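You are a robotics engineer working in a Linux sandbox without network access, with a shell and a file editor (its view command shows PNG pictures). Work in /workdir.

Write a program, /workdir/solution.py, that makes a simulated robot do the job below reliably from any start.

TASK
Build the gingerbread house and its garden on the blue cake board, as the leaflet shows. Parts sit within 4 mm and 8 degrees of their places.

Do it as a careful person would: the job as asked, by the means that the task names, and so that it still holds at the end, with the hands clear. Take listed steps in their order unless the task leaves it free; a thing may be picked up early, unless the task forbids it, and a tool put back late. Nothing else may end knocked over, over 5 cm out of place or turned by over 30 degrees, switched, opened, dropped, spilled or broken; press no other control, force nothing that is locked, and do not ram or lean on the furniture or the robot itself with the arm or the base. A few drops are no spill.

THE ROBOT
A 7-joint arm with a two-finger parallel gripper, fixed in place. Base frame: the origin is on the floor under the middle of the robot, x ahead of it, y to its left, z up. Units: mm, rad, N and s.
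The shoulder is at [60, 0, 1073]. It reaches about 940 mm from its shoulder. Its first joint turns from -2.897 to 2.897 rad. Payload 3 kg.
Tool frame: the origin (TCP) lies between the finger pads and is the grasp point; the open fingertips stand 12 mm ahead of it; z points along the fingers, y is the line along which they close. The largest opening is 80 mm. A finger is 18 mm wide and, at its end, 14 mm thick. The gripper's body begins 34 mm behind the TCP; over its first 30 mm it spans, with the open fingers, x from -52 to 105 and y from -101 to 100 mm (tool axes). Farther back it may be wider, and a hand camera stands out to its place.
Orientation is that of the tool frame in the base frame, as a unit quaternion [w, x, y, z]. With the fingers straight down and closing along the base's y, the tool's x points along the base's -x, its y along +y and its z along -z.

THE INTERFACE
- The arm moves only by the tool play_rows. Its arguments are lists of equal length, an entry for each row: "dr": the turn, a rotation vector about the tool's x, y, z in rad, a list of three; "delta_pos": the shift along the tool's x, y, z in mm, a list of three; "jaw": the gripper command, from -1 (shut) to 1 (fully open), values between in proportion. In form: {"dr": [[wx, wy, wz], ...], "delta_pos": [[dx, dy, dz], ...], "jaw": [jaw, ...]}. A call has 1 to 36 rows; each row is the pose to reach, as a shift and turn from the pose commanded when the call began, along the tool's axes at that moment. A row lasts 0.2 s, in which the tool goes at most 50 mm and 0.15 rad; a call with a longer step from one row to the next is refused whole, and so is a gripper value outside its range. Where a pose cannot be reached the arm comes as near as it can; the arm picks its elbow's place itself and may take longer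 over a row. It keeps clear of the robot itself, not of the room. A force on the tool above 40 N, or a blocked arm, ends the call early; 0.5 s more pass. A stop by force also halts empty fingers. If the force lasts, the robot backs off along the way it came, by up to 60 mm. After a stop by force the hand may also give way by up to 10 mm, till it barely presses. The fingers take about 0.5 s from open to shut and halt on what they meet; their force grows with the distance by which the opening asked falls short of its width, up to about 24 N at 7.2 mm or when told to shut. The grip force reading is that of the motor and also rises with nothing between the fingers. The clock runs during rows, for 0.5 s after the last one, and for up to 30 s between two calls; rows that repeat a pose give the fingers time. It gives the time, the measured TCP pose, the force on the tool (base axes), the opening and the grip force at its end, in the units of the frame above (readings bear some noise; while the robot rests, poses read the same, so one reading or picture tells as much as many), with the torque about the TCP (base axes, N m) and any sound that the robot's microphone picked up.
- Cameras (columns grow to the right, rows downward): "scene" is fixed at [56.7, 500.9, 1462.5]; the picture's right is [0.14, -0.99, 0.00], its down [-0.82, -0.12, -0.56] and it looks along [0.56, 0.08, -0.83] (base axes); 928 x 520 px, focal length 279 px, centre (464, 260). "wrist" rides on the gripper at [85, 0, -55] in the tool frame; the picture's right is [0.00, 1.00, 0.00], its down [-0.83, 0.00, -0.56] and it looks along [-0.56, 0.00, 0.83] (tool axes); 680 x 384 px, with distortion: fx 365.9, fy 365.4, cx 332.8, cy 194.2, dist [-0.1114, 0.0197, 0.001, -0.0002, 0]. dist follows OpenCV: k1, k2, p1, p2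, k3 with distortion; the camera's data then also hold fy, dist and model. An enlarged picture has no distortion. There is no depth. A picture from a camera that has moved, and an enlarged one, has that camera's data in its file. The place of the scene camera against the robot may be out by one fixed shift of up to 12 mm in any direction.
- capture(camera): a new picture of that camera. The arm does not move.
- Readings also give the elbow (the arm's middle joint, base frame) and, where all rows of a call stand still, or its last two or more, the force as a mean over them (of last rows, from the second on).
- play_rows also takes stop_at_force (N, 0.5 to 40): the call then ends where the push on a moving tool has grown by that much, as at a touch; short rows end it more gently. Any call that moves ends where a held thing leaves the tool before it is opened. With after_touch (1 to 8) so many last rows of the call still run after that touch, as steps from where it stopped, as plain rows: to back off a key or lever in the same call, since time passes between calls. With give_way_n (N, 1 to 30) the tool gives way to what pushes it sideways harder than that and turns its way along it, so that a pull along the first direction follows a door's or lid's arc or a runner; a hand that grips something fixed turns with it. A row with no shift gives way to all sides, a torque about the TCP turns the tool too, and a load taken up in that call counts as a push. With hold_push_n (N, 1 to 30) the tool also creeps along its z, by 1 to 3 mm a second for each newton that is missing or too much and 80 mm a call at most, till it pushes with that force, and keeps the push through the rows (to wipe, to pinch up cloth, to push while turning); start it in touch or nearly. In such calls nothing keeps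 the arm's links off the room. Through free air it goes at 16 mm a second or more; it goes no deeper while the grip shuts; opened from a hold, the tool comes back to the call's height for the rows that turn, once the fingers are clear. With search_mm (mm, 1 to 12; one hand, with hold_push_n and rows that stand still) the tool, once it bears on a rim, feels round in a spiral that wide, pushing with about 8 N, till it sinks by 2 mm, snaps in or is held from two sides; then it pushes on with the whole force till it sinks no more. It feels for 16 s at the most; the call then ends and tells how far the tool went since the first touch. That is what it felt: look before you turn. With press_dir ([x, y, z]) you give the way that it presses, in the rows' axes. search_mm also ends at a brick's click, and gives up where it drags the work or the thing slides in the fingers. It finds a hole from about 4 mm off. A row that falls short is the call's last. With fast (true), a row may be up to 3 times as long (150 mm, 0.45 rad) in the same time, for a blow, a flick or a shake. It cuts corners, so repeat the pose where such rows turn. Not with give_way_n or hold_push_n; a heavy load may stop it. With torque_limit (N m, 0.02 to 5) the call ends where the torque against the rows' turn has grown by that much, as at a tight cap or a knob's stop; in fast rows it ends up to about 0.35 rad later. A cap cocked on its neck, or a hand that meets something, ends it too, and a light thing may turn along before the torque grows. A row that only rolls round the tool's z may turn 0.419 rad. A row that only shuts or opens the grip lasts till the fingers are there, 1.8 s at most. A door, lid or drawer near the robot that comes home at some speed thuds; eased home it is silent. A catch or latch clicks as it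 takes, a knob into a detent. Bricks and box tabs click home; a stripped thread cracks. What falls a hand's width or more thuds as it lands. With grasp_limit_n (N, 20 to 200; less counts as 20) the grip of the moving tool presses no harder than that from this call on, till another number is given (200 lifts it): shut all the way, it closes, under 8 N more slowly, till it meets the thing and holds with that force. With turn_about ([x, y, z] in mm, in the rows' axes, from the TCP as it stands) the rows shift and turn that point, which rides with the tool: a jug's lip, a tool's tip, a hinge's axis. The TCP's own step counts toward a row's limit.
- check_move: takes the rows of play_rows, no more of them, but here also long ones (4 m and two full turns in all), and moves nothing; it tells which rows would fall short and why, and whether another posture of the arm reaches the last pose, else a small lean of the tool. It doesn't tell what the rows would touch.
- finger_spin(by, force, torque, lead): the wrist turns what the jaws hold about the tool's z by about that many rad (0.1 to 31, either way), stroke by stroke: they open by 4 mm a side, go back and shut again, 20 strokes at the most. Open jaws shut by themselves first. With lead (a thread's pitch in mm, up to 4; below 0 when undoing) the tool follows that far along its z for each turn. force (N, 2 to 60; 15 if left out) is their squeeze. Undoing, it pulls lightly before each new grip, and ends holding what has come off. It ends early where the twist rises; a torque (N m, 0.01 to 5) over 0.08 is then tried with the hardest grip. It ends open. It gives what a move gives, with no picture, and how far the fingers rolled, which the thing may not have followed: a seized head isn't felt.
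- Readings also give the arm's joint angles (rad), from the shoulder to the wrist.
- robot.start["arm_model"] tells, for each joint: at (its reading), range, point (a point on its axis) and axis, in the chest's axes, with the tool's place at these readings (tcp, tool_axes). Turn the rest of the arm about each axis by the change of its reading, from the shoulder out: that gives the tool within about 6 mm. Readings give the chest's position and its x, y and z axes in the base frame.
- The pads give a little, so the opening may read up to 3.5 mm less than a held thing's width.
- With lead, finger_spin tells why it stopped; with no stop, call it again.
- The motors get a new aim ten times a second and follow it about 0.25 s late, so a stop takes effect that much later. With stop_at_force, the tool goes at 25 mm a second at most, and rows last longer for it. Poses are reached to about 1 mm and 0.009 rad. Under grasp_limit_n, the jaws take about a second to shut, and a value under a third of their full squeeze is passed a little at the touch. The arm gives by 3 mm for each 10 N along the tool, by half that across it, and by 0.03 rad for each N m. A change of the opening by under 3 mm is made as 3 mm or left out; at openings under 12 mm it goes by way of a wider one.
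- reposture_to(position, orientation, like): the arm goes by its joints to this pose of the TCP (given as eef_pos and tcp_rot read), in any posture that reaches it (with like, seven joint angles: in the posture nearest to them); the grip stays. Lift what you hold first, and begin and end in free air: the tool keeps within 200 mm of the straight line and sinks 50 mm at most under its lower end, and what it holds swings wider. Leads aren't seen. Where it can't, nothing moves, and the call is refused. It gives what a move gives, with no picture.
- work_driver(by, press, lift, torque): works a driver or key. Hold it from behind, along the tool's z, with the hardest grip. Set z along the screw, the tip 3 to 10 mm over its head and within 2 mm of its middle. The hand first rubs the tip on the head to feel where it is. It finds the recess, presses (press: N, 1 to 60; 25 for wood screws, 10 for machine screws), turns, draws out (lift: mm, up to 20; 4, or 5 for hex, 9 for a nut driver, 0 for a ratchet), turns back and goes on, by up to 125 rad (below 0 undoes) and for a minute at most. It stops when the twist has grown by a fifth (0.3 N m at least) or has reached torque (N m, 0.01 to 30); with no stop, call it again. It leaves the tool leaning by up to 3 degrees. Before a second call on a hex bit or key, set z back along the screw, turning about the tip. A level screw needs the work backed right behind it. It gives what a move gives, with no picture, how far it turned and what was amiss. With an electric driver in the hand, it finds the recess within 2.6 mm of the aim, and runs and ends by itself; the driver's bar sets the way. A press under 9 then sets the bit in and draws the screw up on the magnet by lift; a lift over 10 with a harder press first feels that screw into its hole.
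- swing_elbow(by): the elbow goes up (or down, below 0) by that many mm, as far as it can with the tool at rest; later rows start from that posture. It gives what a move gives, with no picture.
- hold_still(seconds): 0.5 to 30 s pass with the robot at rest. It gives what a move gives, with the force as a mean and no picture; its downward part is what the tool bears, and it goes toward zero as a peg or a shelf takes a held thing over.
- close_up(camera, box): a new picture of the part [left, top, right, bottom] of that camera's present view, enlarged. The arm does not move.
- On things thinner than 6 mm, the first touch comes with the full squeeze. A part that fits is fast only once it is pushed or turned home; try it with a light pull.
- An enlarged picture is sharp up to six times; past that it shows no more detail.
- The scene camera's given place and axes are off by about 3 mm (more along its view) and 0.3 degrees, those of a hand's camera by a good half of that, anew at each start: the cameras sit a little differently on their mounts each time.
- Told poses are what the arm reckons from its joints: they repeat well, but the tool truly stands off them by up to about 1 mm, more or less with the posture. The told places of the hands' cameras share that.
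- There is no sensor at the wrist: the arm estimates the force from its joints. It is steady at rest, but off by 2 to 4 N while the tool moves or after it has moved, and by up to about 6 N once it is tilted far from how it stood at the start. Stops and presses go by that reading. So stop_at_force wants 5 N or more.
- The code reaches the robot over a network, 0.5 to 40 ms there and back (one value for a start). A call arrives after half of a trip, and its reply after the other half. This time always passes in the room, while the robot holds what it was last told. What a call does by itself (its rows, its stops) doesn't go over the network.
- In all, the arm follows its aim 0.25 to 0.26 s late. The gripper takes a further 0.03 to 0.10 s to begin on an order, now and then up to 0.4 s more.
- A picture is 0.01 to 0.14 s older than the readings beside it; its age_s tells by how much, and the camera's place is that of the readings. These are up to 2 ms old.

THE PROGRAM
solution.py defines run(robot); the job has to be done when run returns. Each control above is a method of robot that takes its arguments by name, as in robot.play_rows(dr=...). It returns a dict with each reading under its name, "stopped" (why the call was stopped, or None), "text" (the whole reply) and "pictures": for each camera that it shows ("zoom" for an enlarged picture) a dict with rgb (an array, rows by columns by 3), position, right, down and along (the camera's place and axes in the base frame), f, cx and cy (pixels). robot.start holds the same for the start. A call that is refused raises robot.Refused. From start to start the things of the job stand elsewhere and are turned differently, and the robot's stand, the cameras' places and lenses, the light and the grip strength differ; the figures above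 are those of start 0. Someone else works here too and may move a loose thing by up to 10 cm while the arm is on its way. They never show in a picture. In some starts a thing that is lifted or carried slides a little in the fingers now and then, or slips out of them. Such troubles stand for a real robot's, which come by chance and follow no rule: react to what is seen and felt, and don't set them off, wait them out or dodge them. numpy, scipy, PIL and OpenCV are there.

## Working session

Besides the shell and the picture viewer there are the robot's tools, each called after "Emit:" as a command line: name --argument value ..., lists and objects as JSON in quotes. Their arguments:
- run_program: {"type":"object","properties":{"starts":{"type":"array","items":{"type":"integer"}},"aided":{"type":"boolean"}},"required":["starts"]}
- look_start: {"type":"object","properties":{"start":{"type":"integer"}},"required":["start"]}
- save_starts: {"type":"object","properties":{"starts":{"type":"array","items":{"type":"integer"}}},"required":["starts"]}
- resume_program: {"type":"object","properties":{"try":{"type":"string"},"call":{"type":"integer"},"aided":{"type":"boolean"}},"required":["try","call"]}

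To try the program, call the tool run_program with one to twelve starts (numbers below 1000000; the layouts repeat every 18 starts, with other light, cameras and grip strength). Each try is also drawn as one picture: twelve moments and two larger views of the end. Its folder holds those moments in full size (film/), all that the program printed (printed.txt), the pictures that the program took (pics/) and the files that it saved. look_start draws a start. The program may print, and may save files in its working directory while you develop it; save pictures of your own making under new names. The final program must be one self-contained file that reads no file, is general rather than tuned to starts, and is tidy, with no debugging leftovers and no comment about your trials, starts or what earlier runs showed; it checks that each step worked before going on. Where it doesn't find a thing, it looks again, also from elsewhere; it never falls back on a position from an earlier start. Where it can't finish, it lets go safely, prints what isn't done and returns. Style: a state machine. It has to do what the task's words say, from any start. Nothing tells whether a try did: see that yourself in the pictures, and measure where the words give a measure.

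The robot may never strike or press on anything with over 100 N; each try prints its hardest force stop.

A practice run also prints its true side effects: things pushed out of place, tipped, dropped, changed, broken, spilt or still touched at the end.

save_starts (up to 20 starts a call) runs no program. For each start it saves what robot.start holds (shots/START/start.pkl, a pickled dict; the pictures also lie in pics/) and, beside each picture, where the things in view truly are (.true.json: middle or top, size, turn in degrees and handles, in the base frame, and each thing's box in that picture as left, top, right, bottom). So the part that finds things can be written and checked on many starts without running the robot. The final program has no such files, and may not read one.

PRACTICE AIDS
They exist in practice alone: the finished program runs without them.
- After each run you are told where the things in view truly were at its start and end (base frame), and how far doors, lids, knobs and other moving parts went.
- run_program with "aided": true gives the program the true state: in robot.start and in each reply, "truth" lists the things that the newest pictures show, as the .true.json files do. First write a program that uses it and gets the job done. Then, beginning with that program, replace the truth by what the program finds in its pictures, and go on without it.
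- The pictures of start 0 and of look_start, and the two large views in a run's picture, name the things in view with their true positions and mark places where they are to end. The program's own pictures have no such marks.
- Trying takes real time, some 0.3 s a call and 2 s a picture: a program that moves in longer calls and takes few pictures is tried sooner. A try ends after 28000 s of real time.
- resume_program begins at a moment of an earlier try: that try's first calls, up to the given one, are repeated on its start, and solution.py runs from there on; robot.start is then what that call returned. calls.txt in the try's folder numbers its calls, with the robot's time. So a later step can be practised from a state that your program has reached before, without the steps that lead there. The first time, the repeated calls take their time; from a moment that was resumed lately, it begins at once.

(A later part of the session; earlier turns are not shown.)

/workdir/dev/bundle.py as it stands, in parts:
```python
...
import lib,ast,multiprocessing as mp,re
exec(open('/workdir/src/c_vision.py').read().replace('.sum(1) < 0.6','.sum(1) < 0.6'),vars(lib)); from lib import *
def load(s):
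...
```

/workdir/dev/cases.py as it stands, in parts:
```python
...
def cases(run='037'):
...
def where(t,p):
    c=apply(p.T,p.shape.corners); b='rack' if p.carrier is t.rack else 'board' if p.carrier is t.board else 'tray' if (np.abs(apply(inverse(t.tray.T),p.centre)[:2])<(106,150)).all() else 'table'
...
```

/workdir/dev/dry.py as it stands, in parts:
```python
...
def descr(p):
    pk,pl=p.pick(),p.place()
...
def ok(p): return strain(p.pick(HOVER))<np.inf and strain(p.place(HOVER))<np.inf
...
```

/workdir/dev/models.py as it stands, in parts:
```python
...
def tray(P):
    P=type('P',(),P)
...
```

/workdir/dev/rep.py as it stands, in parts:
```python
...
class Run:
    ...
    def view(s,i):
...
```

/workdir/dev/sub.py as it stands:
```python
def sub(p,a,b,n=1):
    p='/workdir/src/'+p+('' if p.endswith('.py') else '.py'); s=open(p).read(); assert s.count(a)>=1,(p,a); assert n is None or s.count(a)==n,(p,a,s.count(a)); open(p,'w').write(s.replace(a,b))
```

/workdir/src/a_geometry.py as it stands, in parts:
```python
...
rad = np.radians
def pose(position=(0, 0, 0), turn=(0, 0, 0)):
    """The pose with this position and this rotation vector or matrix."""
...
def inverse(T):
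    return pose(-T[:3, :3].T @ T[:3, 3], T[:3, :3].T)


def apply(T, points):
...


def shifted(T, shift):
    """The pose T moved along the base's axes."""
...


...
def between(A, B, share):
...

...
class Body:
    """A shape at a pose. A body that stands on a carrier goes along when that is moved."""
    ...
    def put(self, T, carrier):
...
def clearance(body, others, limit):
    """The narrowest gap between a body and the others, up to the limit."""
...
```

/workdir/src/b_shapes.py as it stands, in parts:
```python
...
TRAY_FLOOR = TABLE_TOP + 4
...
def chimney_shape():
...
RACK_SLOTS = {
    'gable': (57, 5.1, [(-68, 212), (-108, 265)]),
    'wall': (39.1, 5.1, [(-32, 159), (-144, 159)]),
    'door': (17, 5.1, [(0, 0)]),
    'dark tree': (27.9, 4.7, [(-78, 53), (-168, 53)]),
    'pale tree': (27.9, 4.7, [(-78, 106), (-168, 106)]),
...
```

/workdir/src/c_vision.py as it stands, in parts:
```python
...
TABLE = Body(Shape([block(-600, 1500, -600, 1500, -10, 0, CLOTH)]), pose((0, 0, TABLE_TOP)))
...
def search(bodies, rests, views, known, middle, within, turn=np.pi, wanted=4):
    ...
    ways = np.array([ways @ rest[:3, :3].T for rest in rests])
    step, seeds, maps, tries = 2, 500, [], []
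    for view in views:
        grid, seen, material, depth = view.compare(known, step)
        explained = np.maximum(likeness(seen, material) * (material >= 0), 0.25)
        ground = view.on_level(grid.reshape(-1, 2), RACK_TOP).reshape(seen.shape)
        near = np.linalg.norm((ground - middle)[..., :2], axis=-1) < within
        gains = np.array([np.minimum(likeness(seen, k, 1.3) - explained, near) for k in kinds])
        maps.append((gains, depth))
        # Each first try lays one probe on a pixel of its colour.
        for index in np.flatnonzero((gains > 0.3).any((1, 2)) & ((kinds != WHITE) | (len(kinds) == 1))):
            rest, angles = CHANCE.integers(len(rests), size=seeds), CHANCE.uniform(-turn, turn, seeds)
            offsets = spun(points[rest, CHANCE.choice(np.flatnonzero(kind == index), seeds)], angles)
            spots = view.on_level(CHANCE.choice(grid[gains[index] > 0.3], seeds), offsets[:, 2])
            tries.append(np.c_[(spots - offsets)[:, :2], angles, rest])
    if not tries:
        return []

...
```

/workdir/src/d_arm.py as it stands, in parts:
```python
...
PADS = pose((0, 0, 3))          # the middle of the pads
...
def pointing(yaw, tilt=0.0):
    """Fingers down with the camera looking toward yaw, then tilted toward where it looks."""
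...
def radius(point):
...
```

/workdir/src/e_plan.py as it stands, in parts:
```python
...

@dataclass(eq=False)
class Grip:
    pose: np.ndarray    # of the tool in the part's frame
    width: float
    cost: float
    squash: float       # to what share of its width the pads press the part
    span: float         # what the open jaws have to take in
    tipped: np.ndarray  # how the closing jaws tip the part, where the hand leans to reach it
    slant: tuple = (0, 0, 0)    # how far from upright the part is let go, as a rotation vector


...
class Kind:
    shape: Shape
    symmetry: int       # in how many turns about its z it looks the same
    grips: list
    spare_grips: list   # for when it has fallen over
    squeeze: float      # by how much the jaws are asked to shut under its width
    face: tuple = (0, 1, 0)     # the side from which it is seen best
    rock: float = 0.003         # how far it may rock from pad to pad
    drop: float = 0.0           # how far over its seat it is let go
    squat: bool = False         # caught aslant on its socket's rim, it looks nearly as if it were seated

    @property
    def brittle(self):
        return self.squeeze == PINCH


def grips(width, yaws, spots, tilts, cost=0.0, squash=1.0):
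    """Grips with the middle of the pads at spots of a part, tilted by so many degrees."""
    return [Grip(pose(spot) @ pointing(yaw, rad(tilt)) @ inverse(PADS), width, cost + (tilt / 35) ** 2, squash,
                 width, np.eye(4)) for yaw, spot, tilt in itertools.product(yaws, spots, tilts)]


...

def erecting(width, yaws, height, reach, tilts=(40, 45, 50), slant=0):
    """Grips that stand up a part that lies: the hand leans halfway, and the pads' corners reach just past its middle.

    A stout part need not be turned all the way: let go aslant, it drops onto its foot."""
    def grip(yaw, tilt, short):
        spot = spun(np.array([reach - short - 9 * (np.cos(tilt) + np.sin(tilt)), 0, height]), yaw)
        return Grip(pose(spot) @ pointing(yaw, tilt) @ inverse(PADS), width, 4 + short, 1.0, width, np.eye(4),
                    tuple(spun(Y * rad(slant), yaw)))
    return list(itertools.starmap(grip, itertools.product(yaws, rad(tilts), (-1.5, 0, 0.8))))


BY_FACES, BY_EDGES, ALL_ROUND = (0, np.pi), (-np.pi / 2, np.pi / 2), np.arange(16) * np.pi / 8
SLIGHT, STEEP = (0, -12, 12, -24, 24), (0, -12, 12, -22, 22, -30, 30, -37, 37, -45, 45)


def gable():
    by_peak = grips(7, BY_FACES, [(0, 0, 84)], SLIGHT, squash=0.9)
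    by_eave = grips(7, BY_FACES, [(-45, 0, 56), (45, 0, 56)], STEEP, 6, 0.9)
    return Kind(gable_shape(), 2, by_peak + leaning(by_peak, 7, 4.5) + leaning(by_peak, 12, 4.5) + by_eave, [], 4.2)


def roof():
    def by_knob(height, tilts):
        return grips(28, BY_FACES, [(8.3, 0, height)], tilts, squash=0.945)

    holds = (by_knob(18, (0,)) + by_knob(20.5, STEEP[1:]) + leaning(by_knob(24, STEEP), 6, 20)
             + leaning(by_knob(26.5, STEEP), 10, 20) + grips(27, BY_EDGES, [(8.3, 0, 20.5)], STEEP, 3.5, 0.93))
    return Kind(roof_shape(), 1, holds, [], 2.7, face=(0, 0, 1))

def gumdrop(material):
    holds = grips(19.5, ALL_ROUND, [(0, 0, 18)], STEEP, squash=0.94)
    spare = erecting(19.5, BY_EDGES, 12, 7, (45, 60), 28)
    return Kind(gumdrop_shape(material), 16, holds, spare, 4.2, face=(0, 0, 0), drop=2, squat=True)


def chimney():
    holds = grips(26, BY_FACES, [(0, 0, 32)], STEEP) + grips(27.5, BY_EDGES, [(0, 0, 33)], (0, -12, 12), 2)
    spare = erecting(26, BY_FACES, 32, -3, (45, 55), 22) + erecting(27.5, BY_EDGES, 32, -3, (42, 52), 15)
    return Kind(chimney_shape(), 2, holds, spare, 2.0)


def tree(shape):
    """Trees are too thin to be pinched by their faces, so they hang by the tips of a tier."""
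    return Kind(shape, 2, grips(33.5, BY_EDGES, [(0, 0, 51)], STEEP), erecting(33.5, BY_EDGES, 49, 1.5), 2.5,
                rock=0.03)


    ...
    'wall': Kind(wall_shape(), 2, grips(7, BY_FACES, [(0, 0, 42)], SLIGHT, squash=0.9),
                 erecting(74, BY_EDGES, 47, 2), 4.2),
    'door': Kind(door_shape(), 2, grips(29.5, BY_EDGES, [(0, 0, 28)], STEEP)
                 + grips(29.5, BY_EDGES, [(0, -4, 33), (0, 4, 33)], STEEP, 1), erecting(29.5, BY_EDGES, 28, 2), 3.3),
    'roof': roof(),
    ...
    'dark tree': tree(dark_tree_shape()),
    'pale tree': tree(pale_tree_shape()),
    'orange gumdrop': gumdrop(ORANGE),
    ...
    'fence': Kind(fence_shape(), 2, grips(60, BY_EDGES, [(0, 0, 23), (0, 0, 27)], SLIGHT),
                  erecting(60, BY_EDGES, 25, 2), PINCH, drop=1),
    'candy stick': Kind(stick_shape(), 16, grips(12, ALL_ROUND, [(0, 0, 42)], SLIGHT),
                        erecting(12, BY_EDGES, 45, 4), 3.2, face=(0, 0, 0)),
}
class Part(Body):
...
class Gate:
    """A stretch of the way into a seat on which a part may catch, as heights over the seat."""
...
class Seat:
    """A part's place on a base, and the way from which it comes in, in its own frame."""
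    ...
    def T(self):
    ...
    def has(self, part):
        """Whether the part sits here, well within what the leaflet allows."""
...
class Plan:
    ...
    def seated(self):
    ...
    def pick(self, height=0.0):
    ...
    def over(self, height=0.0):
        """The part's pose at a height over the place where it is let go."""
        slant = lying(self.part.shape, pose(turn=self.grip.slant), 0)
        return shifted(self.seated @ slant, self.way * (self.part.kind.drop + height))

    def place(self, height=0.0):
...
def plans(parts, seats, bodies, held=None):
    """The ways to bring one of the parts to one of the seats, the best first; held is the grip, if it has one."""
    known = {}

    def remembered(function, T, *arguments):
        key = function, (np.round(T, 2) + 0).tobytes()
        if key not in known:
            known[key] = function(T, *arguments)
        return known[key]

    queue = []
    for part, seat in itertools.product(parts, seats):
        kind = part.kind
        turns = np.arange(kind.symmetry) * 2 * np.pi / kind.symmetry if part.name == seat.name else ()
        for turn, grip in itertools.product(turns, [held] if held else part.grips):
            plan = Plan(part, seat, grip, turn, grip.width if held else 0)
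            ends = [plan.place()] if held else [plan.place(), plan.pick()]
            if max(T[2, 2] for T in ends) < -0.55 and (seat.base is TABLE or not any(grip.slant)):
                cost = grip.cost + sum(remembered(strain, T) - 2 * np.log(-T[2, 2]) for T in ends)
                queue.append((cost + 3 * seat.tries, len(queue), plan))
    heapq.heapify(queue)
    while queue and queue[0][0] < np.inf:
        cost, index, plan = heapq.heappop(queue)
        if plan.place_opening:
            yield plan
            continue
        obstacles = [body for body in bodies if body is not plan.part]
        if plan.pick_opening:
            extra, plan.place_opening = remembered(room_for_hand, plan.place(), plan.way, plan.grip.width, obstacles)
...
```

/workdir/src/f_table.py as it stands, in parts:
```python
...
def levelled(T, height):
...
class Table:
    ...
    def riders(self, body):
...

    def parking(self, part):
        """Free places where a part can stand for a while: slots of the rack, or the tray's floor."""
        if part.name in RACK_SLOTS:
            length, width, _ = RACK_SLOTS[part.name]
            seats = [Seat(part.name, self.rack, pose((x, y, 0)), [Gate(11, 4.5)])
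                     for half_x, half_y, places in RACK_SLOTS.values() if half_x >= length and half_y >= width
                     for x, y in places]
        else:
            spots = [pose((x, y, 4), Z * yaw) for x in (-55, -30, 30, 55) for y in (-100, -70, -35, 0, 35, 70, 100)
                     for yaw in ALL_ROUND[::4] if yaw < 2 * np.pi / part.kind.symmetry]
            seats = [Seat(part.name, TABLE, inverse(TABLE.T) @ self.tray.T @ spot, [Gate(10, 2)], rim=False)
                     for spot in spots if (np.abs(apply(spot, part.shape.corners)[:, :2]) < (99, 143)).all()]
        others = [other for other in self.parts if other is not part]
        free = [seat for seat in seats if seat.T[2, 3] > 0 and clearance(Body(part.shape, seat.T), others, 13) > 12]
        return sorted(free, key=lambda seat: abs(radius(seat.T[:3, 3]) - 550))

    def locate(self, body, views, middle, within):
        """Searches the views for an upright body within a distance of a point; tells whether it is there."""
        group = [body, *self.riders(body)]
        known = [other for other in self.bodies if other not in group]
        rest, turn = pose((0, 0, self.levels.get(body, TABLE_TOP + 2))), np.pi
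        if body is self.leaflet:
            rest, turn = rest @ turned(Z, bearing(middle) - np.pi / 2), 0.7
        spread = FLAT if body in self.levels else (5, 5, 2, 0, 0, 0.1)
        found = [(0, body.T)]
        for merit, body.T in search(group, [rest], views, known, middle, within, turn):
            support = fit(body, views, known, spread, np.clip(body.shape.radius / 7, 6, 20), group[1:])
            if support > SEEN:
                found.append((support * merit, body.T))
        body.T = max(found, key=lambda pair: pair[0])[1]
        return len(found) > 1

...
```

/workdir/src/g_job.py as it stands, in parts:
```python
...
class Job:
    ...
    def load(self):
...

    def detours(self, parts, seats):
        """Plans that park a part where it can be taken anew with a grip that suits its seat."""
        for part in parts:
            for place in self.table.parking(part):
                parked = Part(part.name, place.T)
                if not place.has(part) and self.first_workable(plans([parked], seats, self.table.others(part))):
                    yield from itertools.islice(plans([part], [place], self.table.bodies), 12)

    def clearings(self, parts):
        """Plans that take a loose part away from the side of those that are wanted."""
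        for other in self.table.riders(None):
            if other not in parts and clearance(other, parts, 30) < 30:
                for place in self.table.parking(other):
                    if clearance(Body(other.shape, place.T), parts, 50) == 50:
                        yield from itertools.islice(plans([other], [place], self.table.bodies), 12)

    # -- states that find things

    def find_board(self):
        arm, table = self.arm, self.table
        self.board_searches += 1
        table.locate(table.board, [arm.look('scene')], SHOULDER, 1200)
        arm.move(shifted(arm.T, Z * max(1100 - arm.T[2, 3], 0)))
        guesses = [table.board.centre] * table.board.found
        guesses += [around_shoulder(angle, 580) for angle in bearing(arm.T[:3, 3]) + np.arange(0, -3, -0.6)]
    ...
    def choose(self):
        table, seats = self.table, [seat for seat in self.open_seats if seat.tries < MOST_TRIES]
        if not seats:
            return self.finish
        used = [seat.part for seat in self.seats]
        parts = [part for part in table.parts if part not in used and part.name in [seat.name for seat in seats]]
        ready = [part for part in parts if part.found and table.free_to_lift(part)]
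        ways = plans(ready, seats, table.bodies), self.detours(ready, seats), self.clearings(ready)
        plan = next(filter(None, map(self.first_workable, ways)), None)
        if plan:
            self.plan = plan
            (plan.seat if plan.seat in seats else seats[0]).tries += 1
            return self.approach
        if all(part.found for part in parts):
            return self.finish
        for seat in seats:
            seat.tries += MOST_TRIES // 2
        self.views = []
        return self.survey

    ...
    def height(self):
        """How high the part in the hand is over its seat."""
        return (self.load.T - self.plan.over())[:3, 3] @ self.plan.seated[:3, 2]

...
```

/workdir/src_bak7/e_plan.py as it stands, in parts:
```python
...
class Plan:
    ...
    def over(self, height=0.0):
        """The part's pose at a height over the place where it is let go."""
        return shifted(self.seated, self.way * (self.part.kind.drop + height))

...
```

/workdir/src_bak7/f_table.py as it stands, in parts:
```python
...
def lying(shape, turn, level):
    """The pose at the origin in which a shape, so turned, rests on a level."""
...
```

View /workdir/m.png

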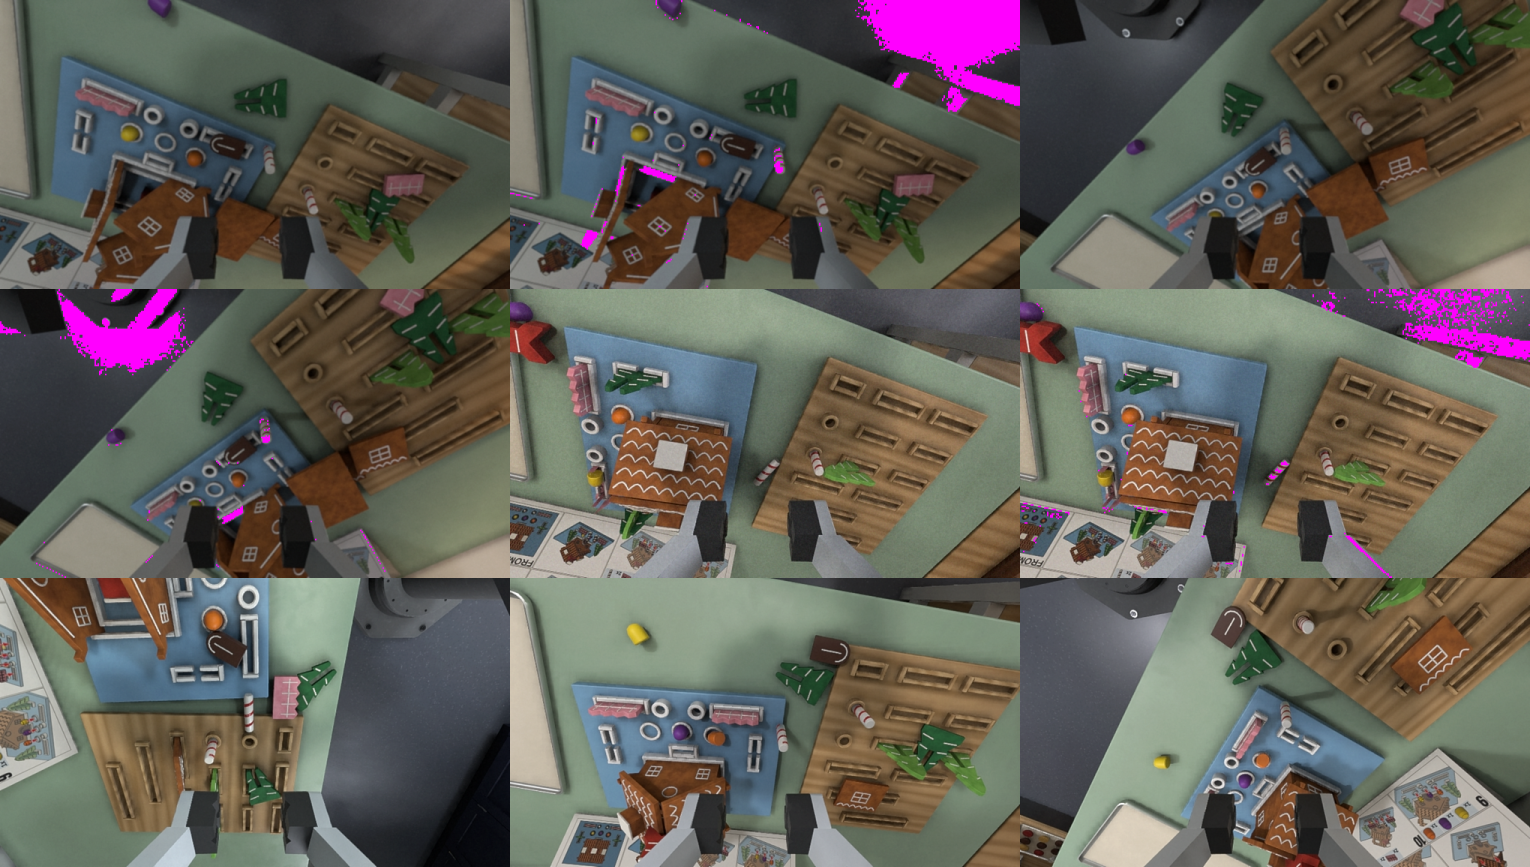

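```bash
cd /workdir/dev; python3 - <<'E'
from sub import sub
sub('c_vision','''        maps.append((gains, depth))
''','''        if list(kinds) == [WHITE]:
            # The sheen on the floor is white too, but in far larger patches.
            patch = round(100 * view.focal / np.linalg.norm(view.origin - middle) / step)
            gains[0] -= 4 * cv2.blur(np.maximum(gains[0], 0), (patch, patch))
        maps.append((gains, depth))
''')
sub('e_plan','''    slant: tuple = (0, 0, 0)    # how far from upright the part is let go, as a rotation vector
''','')
sub('e_plan','''        slant = lying(self.part.shape, pose(turn=self.grip.slant), 0)
        return shifted(self.seated @ slant, self.way * (self.part.kind.drop + height))''','''        return shifted(self.seated, self.way * (self.part.kind.drop + height))''')
s=open('/workdir/src/e_plan.py').read()
a=s.index('def erecting('); b=s.index('def gable()')
s=s[:a]+'''BY_FACES, BY_EDGES, ALL_ROUND = (0, np.pi), (-np.pi / 2, np.pi / 2), np.arange(16) * np.pi / 8
SLIGHT, STEEP = (0, -12, 12, -24, 24), (0, -12, 12, -22, 22, -30, 30, -37, 37, -45, 45)
ON_FACE, ON_SIDE = X * np.pi / 2, Y * rad(102)      # the turns by which a part falls over


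def low_grips(width, yaws, heights, reach, fall=ON_FACE):
    """Grips for a part that lies, with the pads reaching just past its middle.

    With the hand leaning halfway toward the part's top, they serve to stand it up again."""
    return [Grip(pose(Z * height, -side * fall) @ pose(Z * (9 * (np.cos(tilt) + abs(np.sin(tilt))) - reach + short))
                 @ pointing(yaw, tilt) @ inverse(PADS), width, 4 + short + index / 2, 1.0, width, np.eye(4))
            for side, yaw, (index, height), tilt, short in itertools.product(
                (-1, 1), yaws, enumerate(heights), rad([0, 22, -22, -40, -45, -50]), (-1.5, 0, 0.8, 3))
            if short < 3 or reach > 4]


'''+s[b:]
open('/workdir/src/e_plan.py','w').write(s)
sub('e_plan','''    spare = erecting(19.5, BY_EDGES, 12, 7, (45, 60), 28)
''','''    spare = low_grips(19.5, BY_EDGES, [12], 6) + low_grips(21, BY_FACES, [10.5], 6)
''')
sub('e_plan','''grips(27.5, BY_EDGES, [(0, 0, 33)], (0, -12, 12), 2)
    spare = erecting(26, BY_FACES, 32, -3, (45, 55), 22) + erecting(27.5, BY_EDGES, 32, -3, (42, 52), 15)
    return Kind(chimney_shape(), 2, holds, spare, 2.0)''','''grips(30, BY_EDGES, [(0, 0, 34)], SLIGHT, 2)
    spare = low_grips(29, BY_EDGES, [34], 2) + low_grips(26, BY_FACES, [31], -2, ON_SIDE)
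    return Kind(chimney_shape(), 2, holds, spare, 2.0, falls=(ON_FACE, ON_SIDE))''')
sub('e_plan','''    return Kind(shape, 2, grips(33.5, BY_EDGES, [(0, 0, 51)], STEEP), erecting(33.5, BY_EDGES, 49, 1.5), 2.5,
                rock=0.03)''','''    spare = low_grips(33.5, BY_EDGES, [49], 1.5) + low_grips(43.4, BY_EDGES, [29], 1.5) + low_grips(52, BY_EDGES, [6], 1.5)
    return Kind(shape, 2, grips(33.5, BY_EDGES, [(0, 0, 51)], STEEP), spare, 2.5, rock=0.03)''')
sub('e_plan','erecting(74, BY_EDGES, 47, 2)','low_grips(74, BY_EDGES, [47, 29, 11], 2) + low_grips(58, BY_FACES, [29], 2)')
sub('e_plan','erecting(29.5, BY_EDGES, 28, 2)','\n                 low_grips(29.5, BY_EDGES, [28, 10], 2) + low_grips(46.8, BY_FACES, [23.4], 2)')
sub('e_plan','1), \n','1),\n')
sub('e_plan','erecting(60, BY_EDGES, 25, 2)','low_grips(60, BY_EDGES, [25, 15, 6], 2)')
sub('e_plan','erecting(12, BY_EDGES, 45, 4)','low_grips(12, BY_EDGES, [45, 28, 11], 4.2)')
sub('e_plan','''    squat: bool = False ''','''    falls: tuple = (ON_FACE,)   # the ways in which it can lie
    squat: bool = False ''')
sub('e_plan','''ON_FACE, ON_SIDE = X * np.pi / 2, Y * rad(102)      # the turns by which a part falls over
''','')
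sub('e_plan','''@dataclass(eq=False)
class Grip:''','''ON_FACE, ON_SIDE = (np.pi / 2, 0, 0), (0, rad(102), 0)      # the turns by which a part falls over


@dataclass(eq=False)
class Grip:''')
sub('e_plan','pose(Z * height, -side * fall)','pose(Z * height, np.multiply(side, fall))')
sub('e_plan','''    @property
    def grips(self):
        return self.kind.grips + self.kind.spare_grips * bool(self.T[2, 2] < 0.8)
''','''    @property
    def fallen(self):
        return bool(self.T[2, 2] < 0.8)

    @property
    def grips(self):
        """Those that come from above."""
        return [grip for grip in self.kind.grips + self.kind.spare_grips * self.fallen
                if (self.T @ grip.tipped @ grip.pose)[2, 2] < FROM_ABOVE]
''')
sub('e_plan','''ON_FACE, ON_SIDE = (''','''FROM_ABOVE = -0.55      # the upward part of the fingers' direction is less than this
ON_FACE, ON_SIDE = (''')
s=open('/workdir/src/e_plan.py').read()
a=s.index('    queue = []'); b=s.index('    heapq.heapify')
s=s[:a]+'''    queue = []
    for part in parts:
        turns = np.arange(part.kind.symmetry) * 2 * np.pi / part.kind.symmetry
        for seat, turn, grip in itertools.product(seats, turns, [held] if held else part.grips):
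            plan = Plan(part, seat, grip, turn, grip.width if held else 0)
            if seat.name == part.name and plan.place()[2, 2] < FROM_ABOVE:
                ends = [plan.place()] if held else [plan.place(), plan.pick()]
                cost = grip.cost + sum(remembered(strain, T) - 2 * np.log(-T[2, 2]) for T in ends)
                queue.append((cost + 3 * seat.tries, len(queue), plan))
'''+s[b:]
open('/workdir/src/e_plan.py','w').write(s)
sub('g_job','''        return (self.load.T - self.plan.over())[:3, 3] @ self.plan.seated[:3, 2]''','''        way = self.plan.way
        return (self.load.T - self.plan.over())[:3, 3] @ way / (way @ way)''')
s=open('/workdir/src/f_table.py').read()
a=s.index('    def parking('); b=s.index('    def locate(')
s=s[:a]+'''    def vacant(self, part, seats):
        """The seats that no other part is near, those best for the arm first."""
        others = [other for other in self.parts if other is not part]
        free = [seat for seat in seats if seat.T[2, 3] > 0 and clearance(Body(part.shape, seat.T), others, 13) > 12]
        return sorted(free, key=lambda seat: abs(radius(seat.T[:3, 3]) - 550))

    def beds(self, part, share):
        """Free places on the tray for a part that stands (share 0), lies (1), or is let go in between."""
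        rests = [lying(part.shape, pose(-apply(turn, part.shape.centre) * [1, 1, 0]) @ turn, 4)
                 for turn in (pose(turn=np.multiply(share, fall)) for fall in part.kind.falls[:None if share else 1])]
        yaws = ALL_ROUND[::2] if share else [yaw for yaw in ALL_ROUND[::4] if yaw < 2 * np.pi / part.kind.symmetry]
        spots = [pose((x, y, 0), Z * yaw) @ rest for rest in rests for yaw in yaws
                 for x in (-55, -25, 25, 55) for y in (-100, -70, -35, 0, 35, 70, 100)]
        return self.vacant(part, [
            Seat(part.name, TABLE, inverse(TABLE.T) @ self.tray.T @ spot, [Gate(10, 2)], rim=False, way=spot[2, :3])
            for spot in spots if (np.abs(apply(spot, part.shape.corners)[:, :2]) < (95, 139)).all()])

    def parking(self, part):
        """Free places where a part can stand for a while: slots of the rack, or the tray's floor.

        A stout part that has fallen need not be turned all the way back: let go aslant, it drops onto its foot."""
        if part.name not in RACK_SLOTS:
            return self.beds(part, 0.2 * part.fallen)
        length, width, _ = RACK_SLOTS[part.name]
        return self.vacant(part, [Seat(part.name, self.rack, pose((x, y, 0)), [Gate(11, 4.5)])
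                                  for half_x, half_y, places in RACK_SLOTS.values()
                                  if half_x >= length and half_y >= width for x, y in places])

'''+s[b:]
open('/workdir/src/f_table.py','w').write(s)
s=open('/workdir/src/g_job.py').read()
a=s.index('    def detours('); b=s.index('    # -- states that find things')
s=s[:a]+'''    def detours(self, part, places, seats):
        """Plans that bring a part to a place where it can be taken anew, with a grip that suits one of the seats."""
        others = self.table.others(part)
        useful = (place for place in places[:120]
                  if not place.has(part) and self.first_workable(plans([Part(part.name, place.T)], seats, others)))
        while some := list(itertools.islice(useful, 8)):
            yield from itertools.islice(plans([part], some, self.table.bodies), 12)

    def ways(self, parts, seats):
        """Series of plans that bring one of the parts nearer to one of the seats, the most direct first."""
        table = self.table
        yield plans(parts, seats, table.bodies)
        for part in parts:
            if not part.fallen:
                yield self.detours(part, table.parking(part), seats)
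            elif next(plans([part], [Seat(part.name, TABLE, pose(part.T[:3, 3]))], table.bodies), None):
                pass
        for other in table.riders(None):
            if other not in parts and clearance(other, parts, 30) < 30:
                away = [place for place in table.parking(other) if clearance(Body(other.shape, place.T), parts, 50) == 50]
                yield plans([other], away[:6], table.bodies)

'''+s[b:]
s=s.replace('''            if not part.fallen:
                yield self.detours(part, table.parking(part), seats)
            elif next(plans([part], [Seat(part.name, TABLE, pose(part.T[:3, 3]))], table.bodies), None):
                pass
''','''            parking = table.parking(part)
            if part.fallen:
                yield plans([part], parking[:48], table.bodies)
                yield self.detours(part, table.beds(part, 1), parking[:16])
            else:
                yield self.detours(part, parking, seats)
''')
s=s.replace('''        ways = plans(ready, seats, table.bodies), self.detours(ready, seats), self.clearings(ready)
        plan = next(filter(None, map(self.first_workable, ways)), None)
''','''        plan = next(filter(None, map(self.first_workable, self.ways(ready, seats))), None)
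''')
open('/workdir/src/g_job.py','w').write(s)
E
cat > cases2.py <<'E'
from cases import *
from dry import descr, ok
class J(Job):
    def __init__(s,t): s.table=t
    def first_workable(s,c): return next((p for p in itertools.islice(c,60) if ok(p)),None)
sel=sys.argv[2:]
for n,(s,call,t,p,S) in enumerate(cases()):
    if n%2!=int(sys.argv[1]) and not sel or sel and f'{s}:{call}' not in sel: continue
    seats=[x for x in S if x.name==p.name and not x.part]; out=[]; j=J(t); t0=time.time(); w=where(t,p)
    if p.name=='pale tree': seats=[x for x in seats if x.mate.part]
    for k in range(4):
        q=next(filter(None,map(j.first_workable,j.ways([p],seats))),None)
        if not q: out.append('NONE'); break
        kind='SEAT' if q.seat in seats else 'slot' if q.seat.base is t.rack else 'bed%.0f'%np.degrees(np.arccos(q.seated[2,2]))
        out.append(kind+('' if q.part is p else '('+q.part.name+')')+' '+descr(q).split()[1]); 
        if kind=='SEAT': break
        q.part.put(q.seated if q.seated[2,2]<0.8 else levelled(q.seated,q.seated[2,3] if q.seat.base is t.rack else TRAY_FLOOR),None if q.seat.base is TABLE else q.seat.base)
    print(s,call,'%-6s'%p.name[:6],w,'|',' > '.join(out),'%.0fs'%(time.time()-t0),flush=True)
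E
(timeout 560 python3 cases2.py 0 > /tmp/c0 2>&1 & timeout 560 python3 cases2.py 1 > /tmp/c1 2>&1; wait); sort /tmp/c0 /tmp/c1
```

```text
120 1019 fence  rack  r646 z749 t 74 roll  6 dir 160 | NONE 51s
120 128 wall   table r686 z749 t 89 roll  3 dir 142 | NONE 1s
120 168 wall   rack  r714 z759 t 90 roll  0 dir 137 | NONE 2s
120 212 door   board r531 z762 t 90 roll  0 dir  74 | bed90 t0/0 > slot t50/40 > SEAT t12/12 8s
120 639 dark t table r474 z740 t 90 roll  0 dir  92 | bed90 t22/22 > SEAT t40/50 6s
120 680 dark t rack  r688 z750 t 74 roll  1 dir 142 | NONE 36s
120 771 purple table r375 z740 t 94 roll  0 dir  74 | bed18 t49/27 > SEAT t22/22 7s
121 1228 fence  rack  r469 z759 t 90 roll  0 dir 167 | bed90 t22/22 > slot t50/40 > SEAT t0/0 8s
121 296 door   board r446 z763 t 90 roll  0 dir  89 | bed90 t22/22 > slot t50/40 > SEAT t12/12 11s
121 611 dark t table r429 z739 t 91 roll  1 dir-128 | NONE 32s
121 928 purple table r402 z740 t 92 roll  0 dir 132 | bed18 t24/50 > SEAT t22/22 8s
122 561 chimne table r514 z739 t 74 roll  0 dir 106 | SEAT t34/40 0s
122 765 pale t rack  r614 z750 t 64 roll 64 dir  61 | NONE 43s
122 950 yellow board r676 z761 t 96 roll  0 dir-176 | bed90 t50/5 > bed90 t0/0 > bed90 t0/0 > bed90 t0/0 74s
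123 1008 fence  table r545 z746 t 90 roll  4 dir -26 | NONE 48s
123 133 wall   rack  r723 z749 t167 roll  0 dir 151 | NONE 1s
123 257 door   board r594 z754 t 96 roll 21 dir 134 | NONE 10s
123 485 chimne board r682 z753 t100 roll 80 dir -96 | NONE 12s
123 578 dark t table r507 z740 t 90 roll  0 dir  15 | bed90 t0/0 > SEAT t45/45 7s
123 616 dark t rack  r653 z755 t101 roll 27 dir  73 | NONE 31s
123 713 yellow table r595 z739 t 90 roll  0 dir -57 | bed90 t40/40 > bed18 t22/50 > SEAT t22/22 26s
123 751 purple tray  r542 z744 t 93 roll  0 dir-104 | NONE 256s
123 959 fence  rack  r687 z751 t 63 roll  6 dir -53 | slot t24/40 > SEAT t24/24 1s
124 218 wall   rack  r703 z757 t 82 roll  0 dir -34 | NONE 1s
124 260 door   rack  r535 z750 t 90 roll  1 dir-180 | NONE 6s
124 668 chimne table r566 z744 t106 roll 74 dir 106 | SEAT t54/52 0s
124 928 pale t rack  r589 z750 t 53 roll  0 dir -66 | NONE 34s
125 243 wall   rack  r701 z757 t 89 roll  0 dir 154 | NONE 0s
125 490 chimne tray  r566 z744 t101 roll 79 dir  72 | SEAT t49/52 0s
125 668 dark t rack  r642 z750 t 89 roll 24 dir 143 | NONE 42s
125 799 purple tray  r624 z738 t 42 roll  0 dir 104 | SEAT t20/22 2s
```

```bash
cd /workdir; wc -l src/*.py; ls runs | tail -30; ls dev
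```

```text
  301 src/a_geometry.py
  169 src/b_shapes.py
  361 src/c_vision.py
  223 src/d_arm.py
  323 src/e_plan.py
  161 src/f_table.py
  427 src/g_job.py
 1965 total
032_start45
033_start10
033_start12
033_start40
033_start41
033_start44
033_start45
034_start10
034_start12
034_start3
034_start7
035_start11
036_start100
036_start101
036_start102
036_start103
036_start104
036_start105
036_start106
036_start107
036_start108
036_start109
036_start110
036_start111
037_start120
037_start121
037_start122
037_start123
037_start124
037_start125
audit.py
bundle.py
cases.py
cases2.py
dr.py
dry.py
err.py
err2.py
ev.sh
ex1.py
ex10.py
ex11.py
ex12.py
ex13.py
ex14.py
ex15.py
ex16.py
ex2.py
ex3.py
ex4.py
ex5.py
ex6.py
ex7.py
ex8.py
ex9.py
exlib.py
fen.py
grips.py
gum.py
gum2.py
gum3.py
gum4.py
gv.py
hand.py
held.py
idt.py
jw.py
lib.py
mk.py
models.py
multi.py
prof.py
rect.py
relerr.py
rep.py
shapefit.py
show.py
showtag.py
sq.py
stk.py
sub.py
sum.sh
tonesdef.py
top.py
tr.sh
tri.py
wrap.py
```

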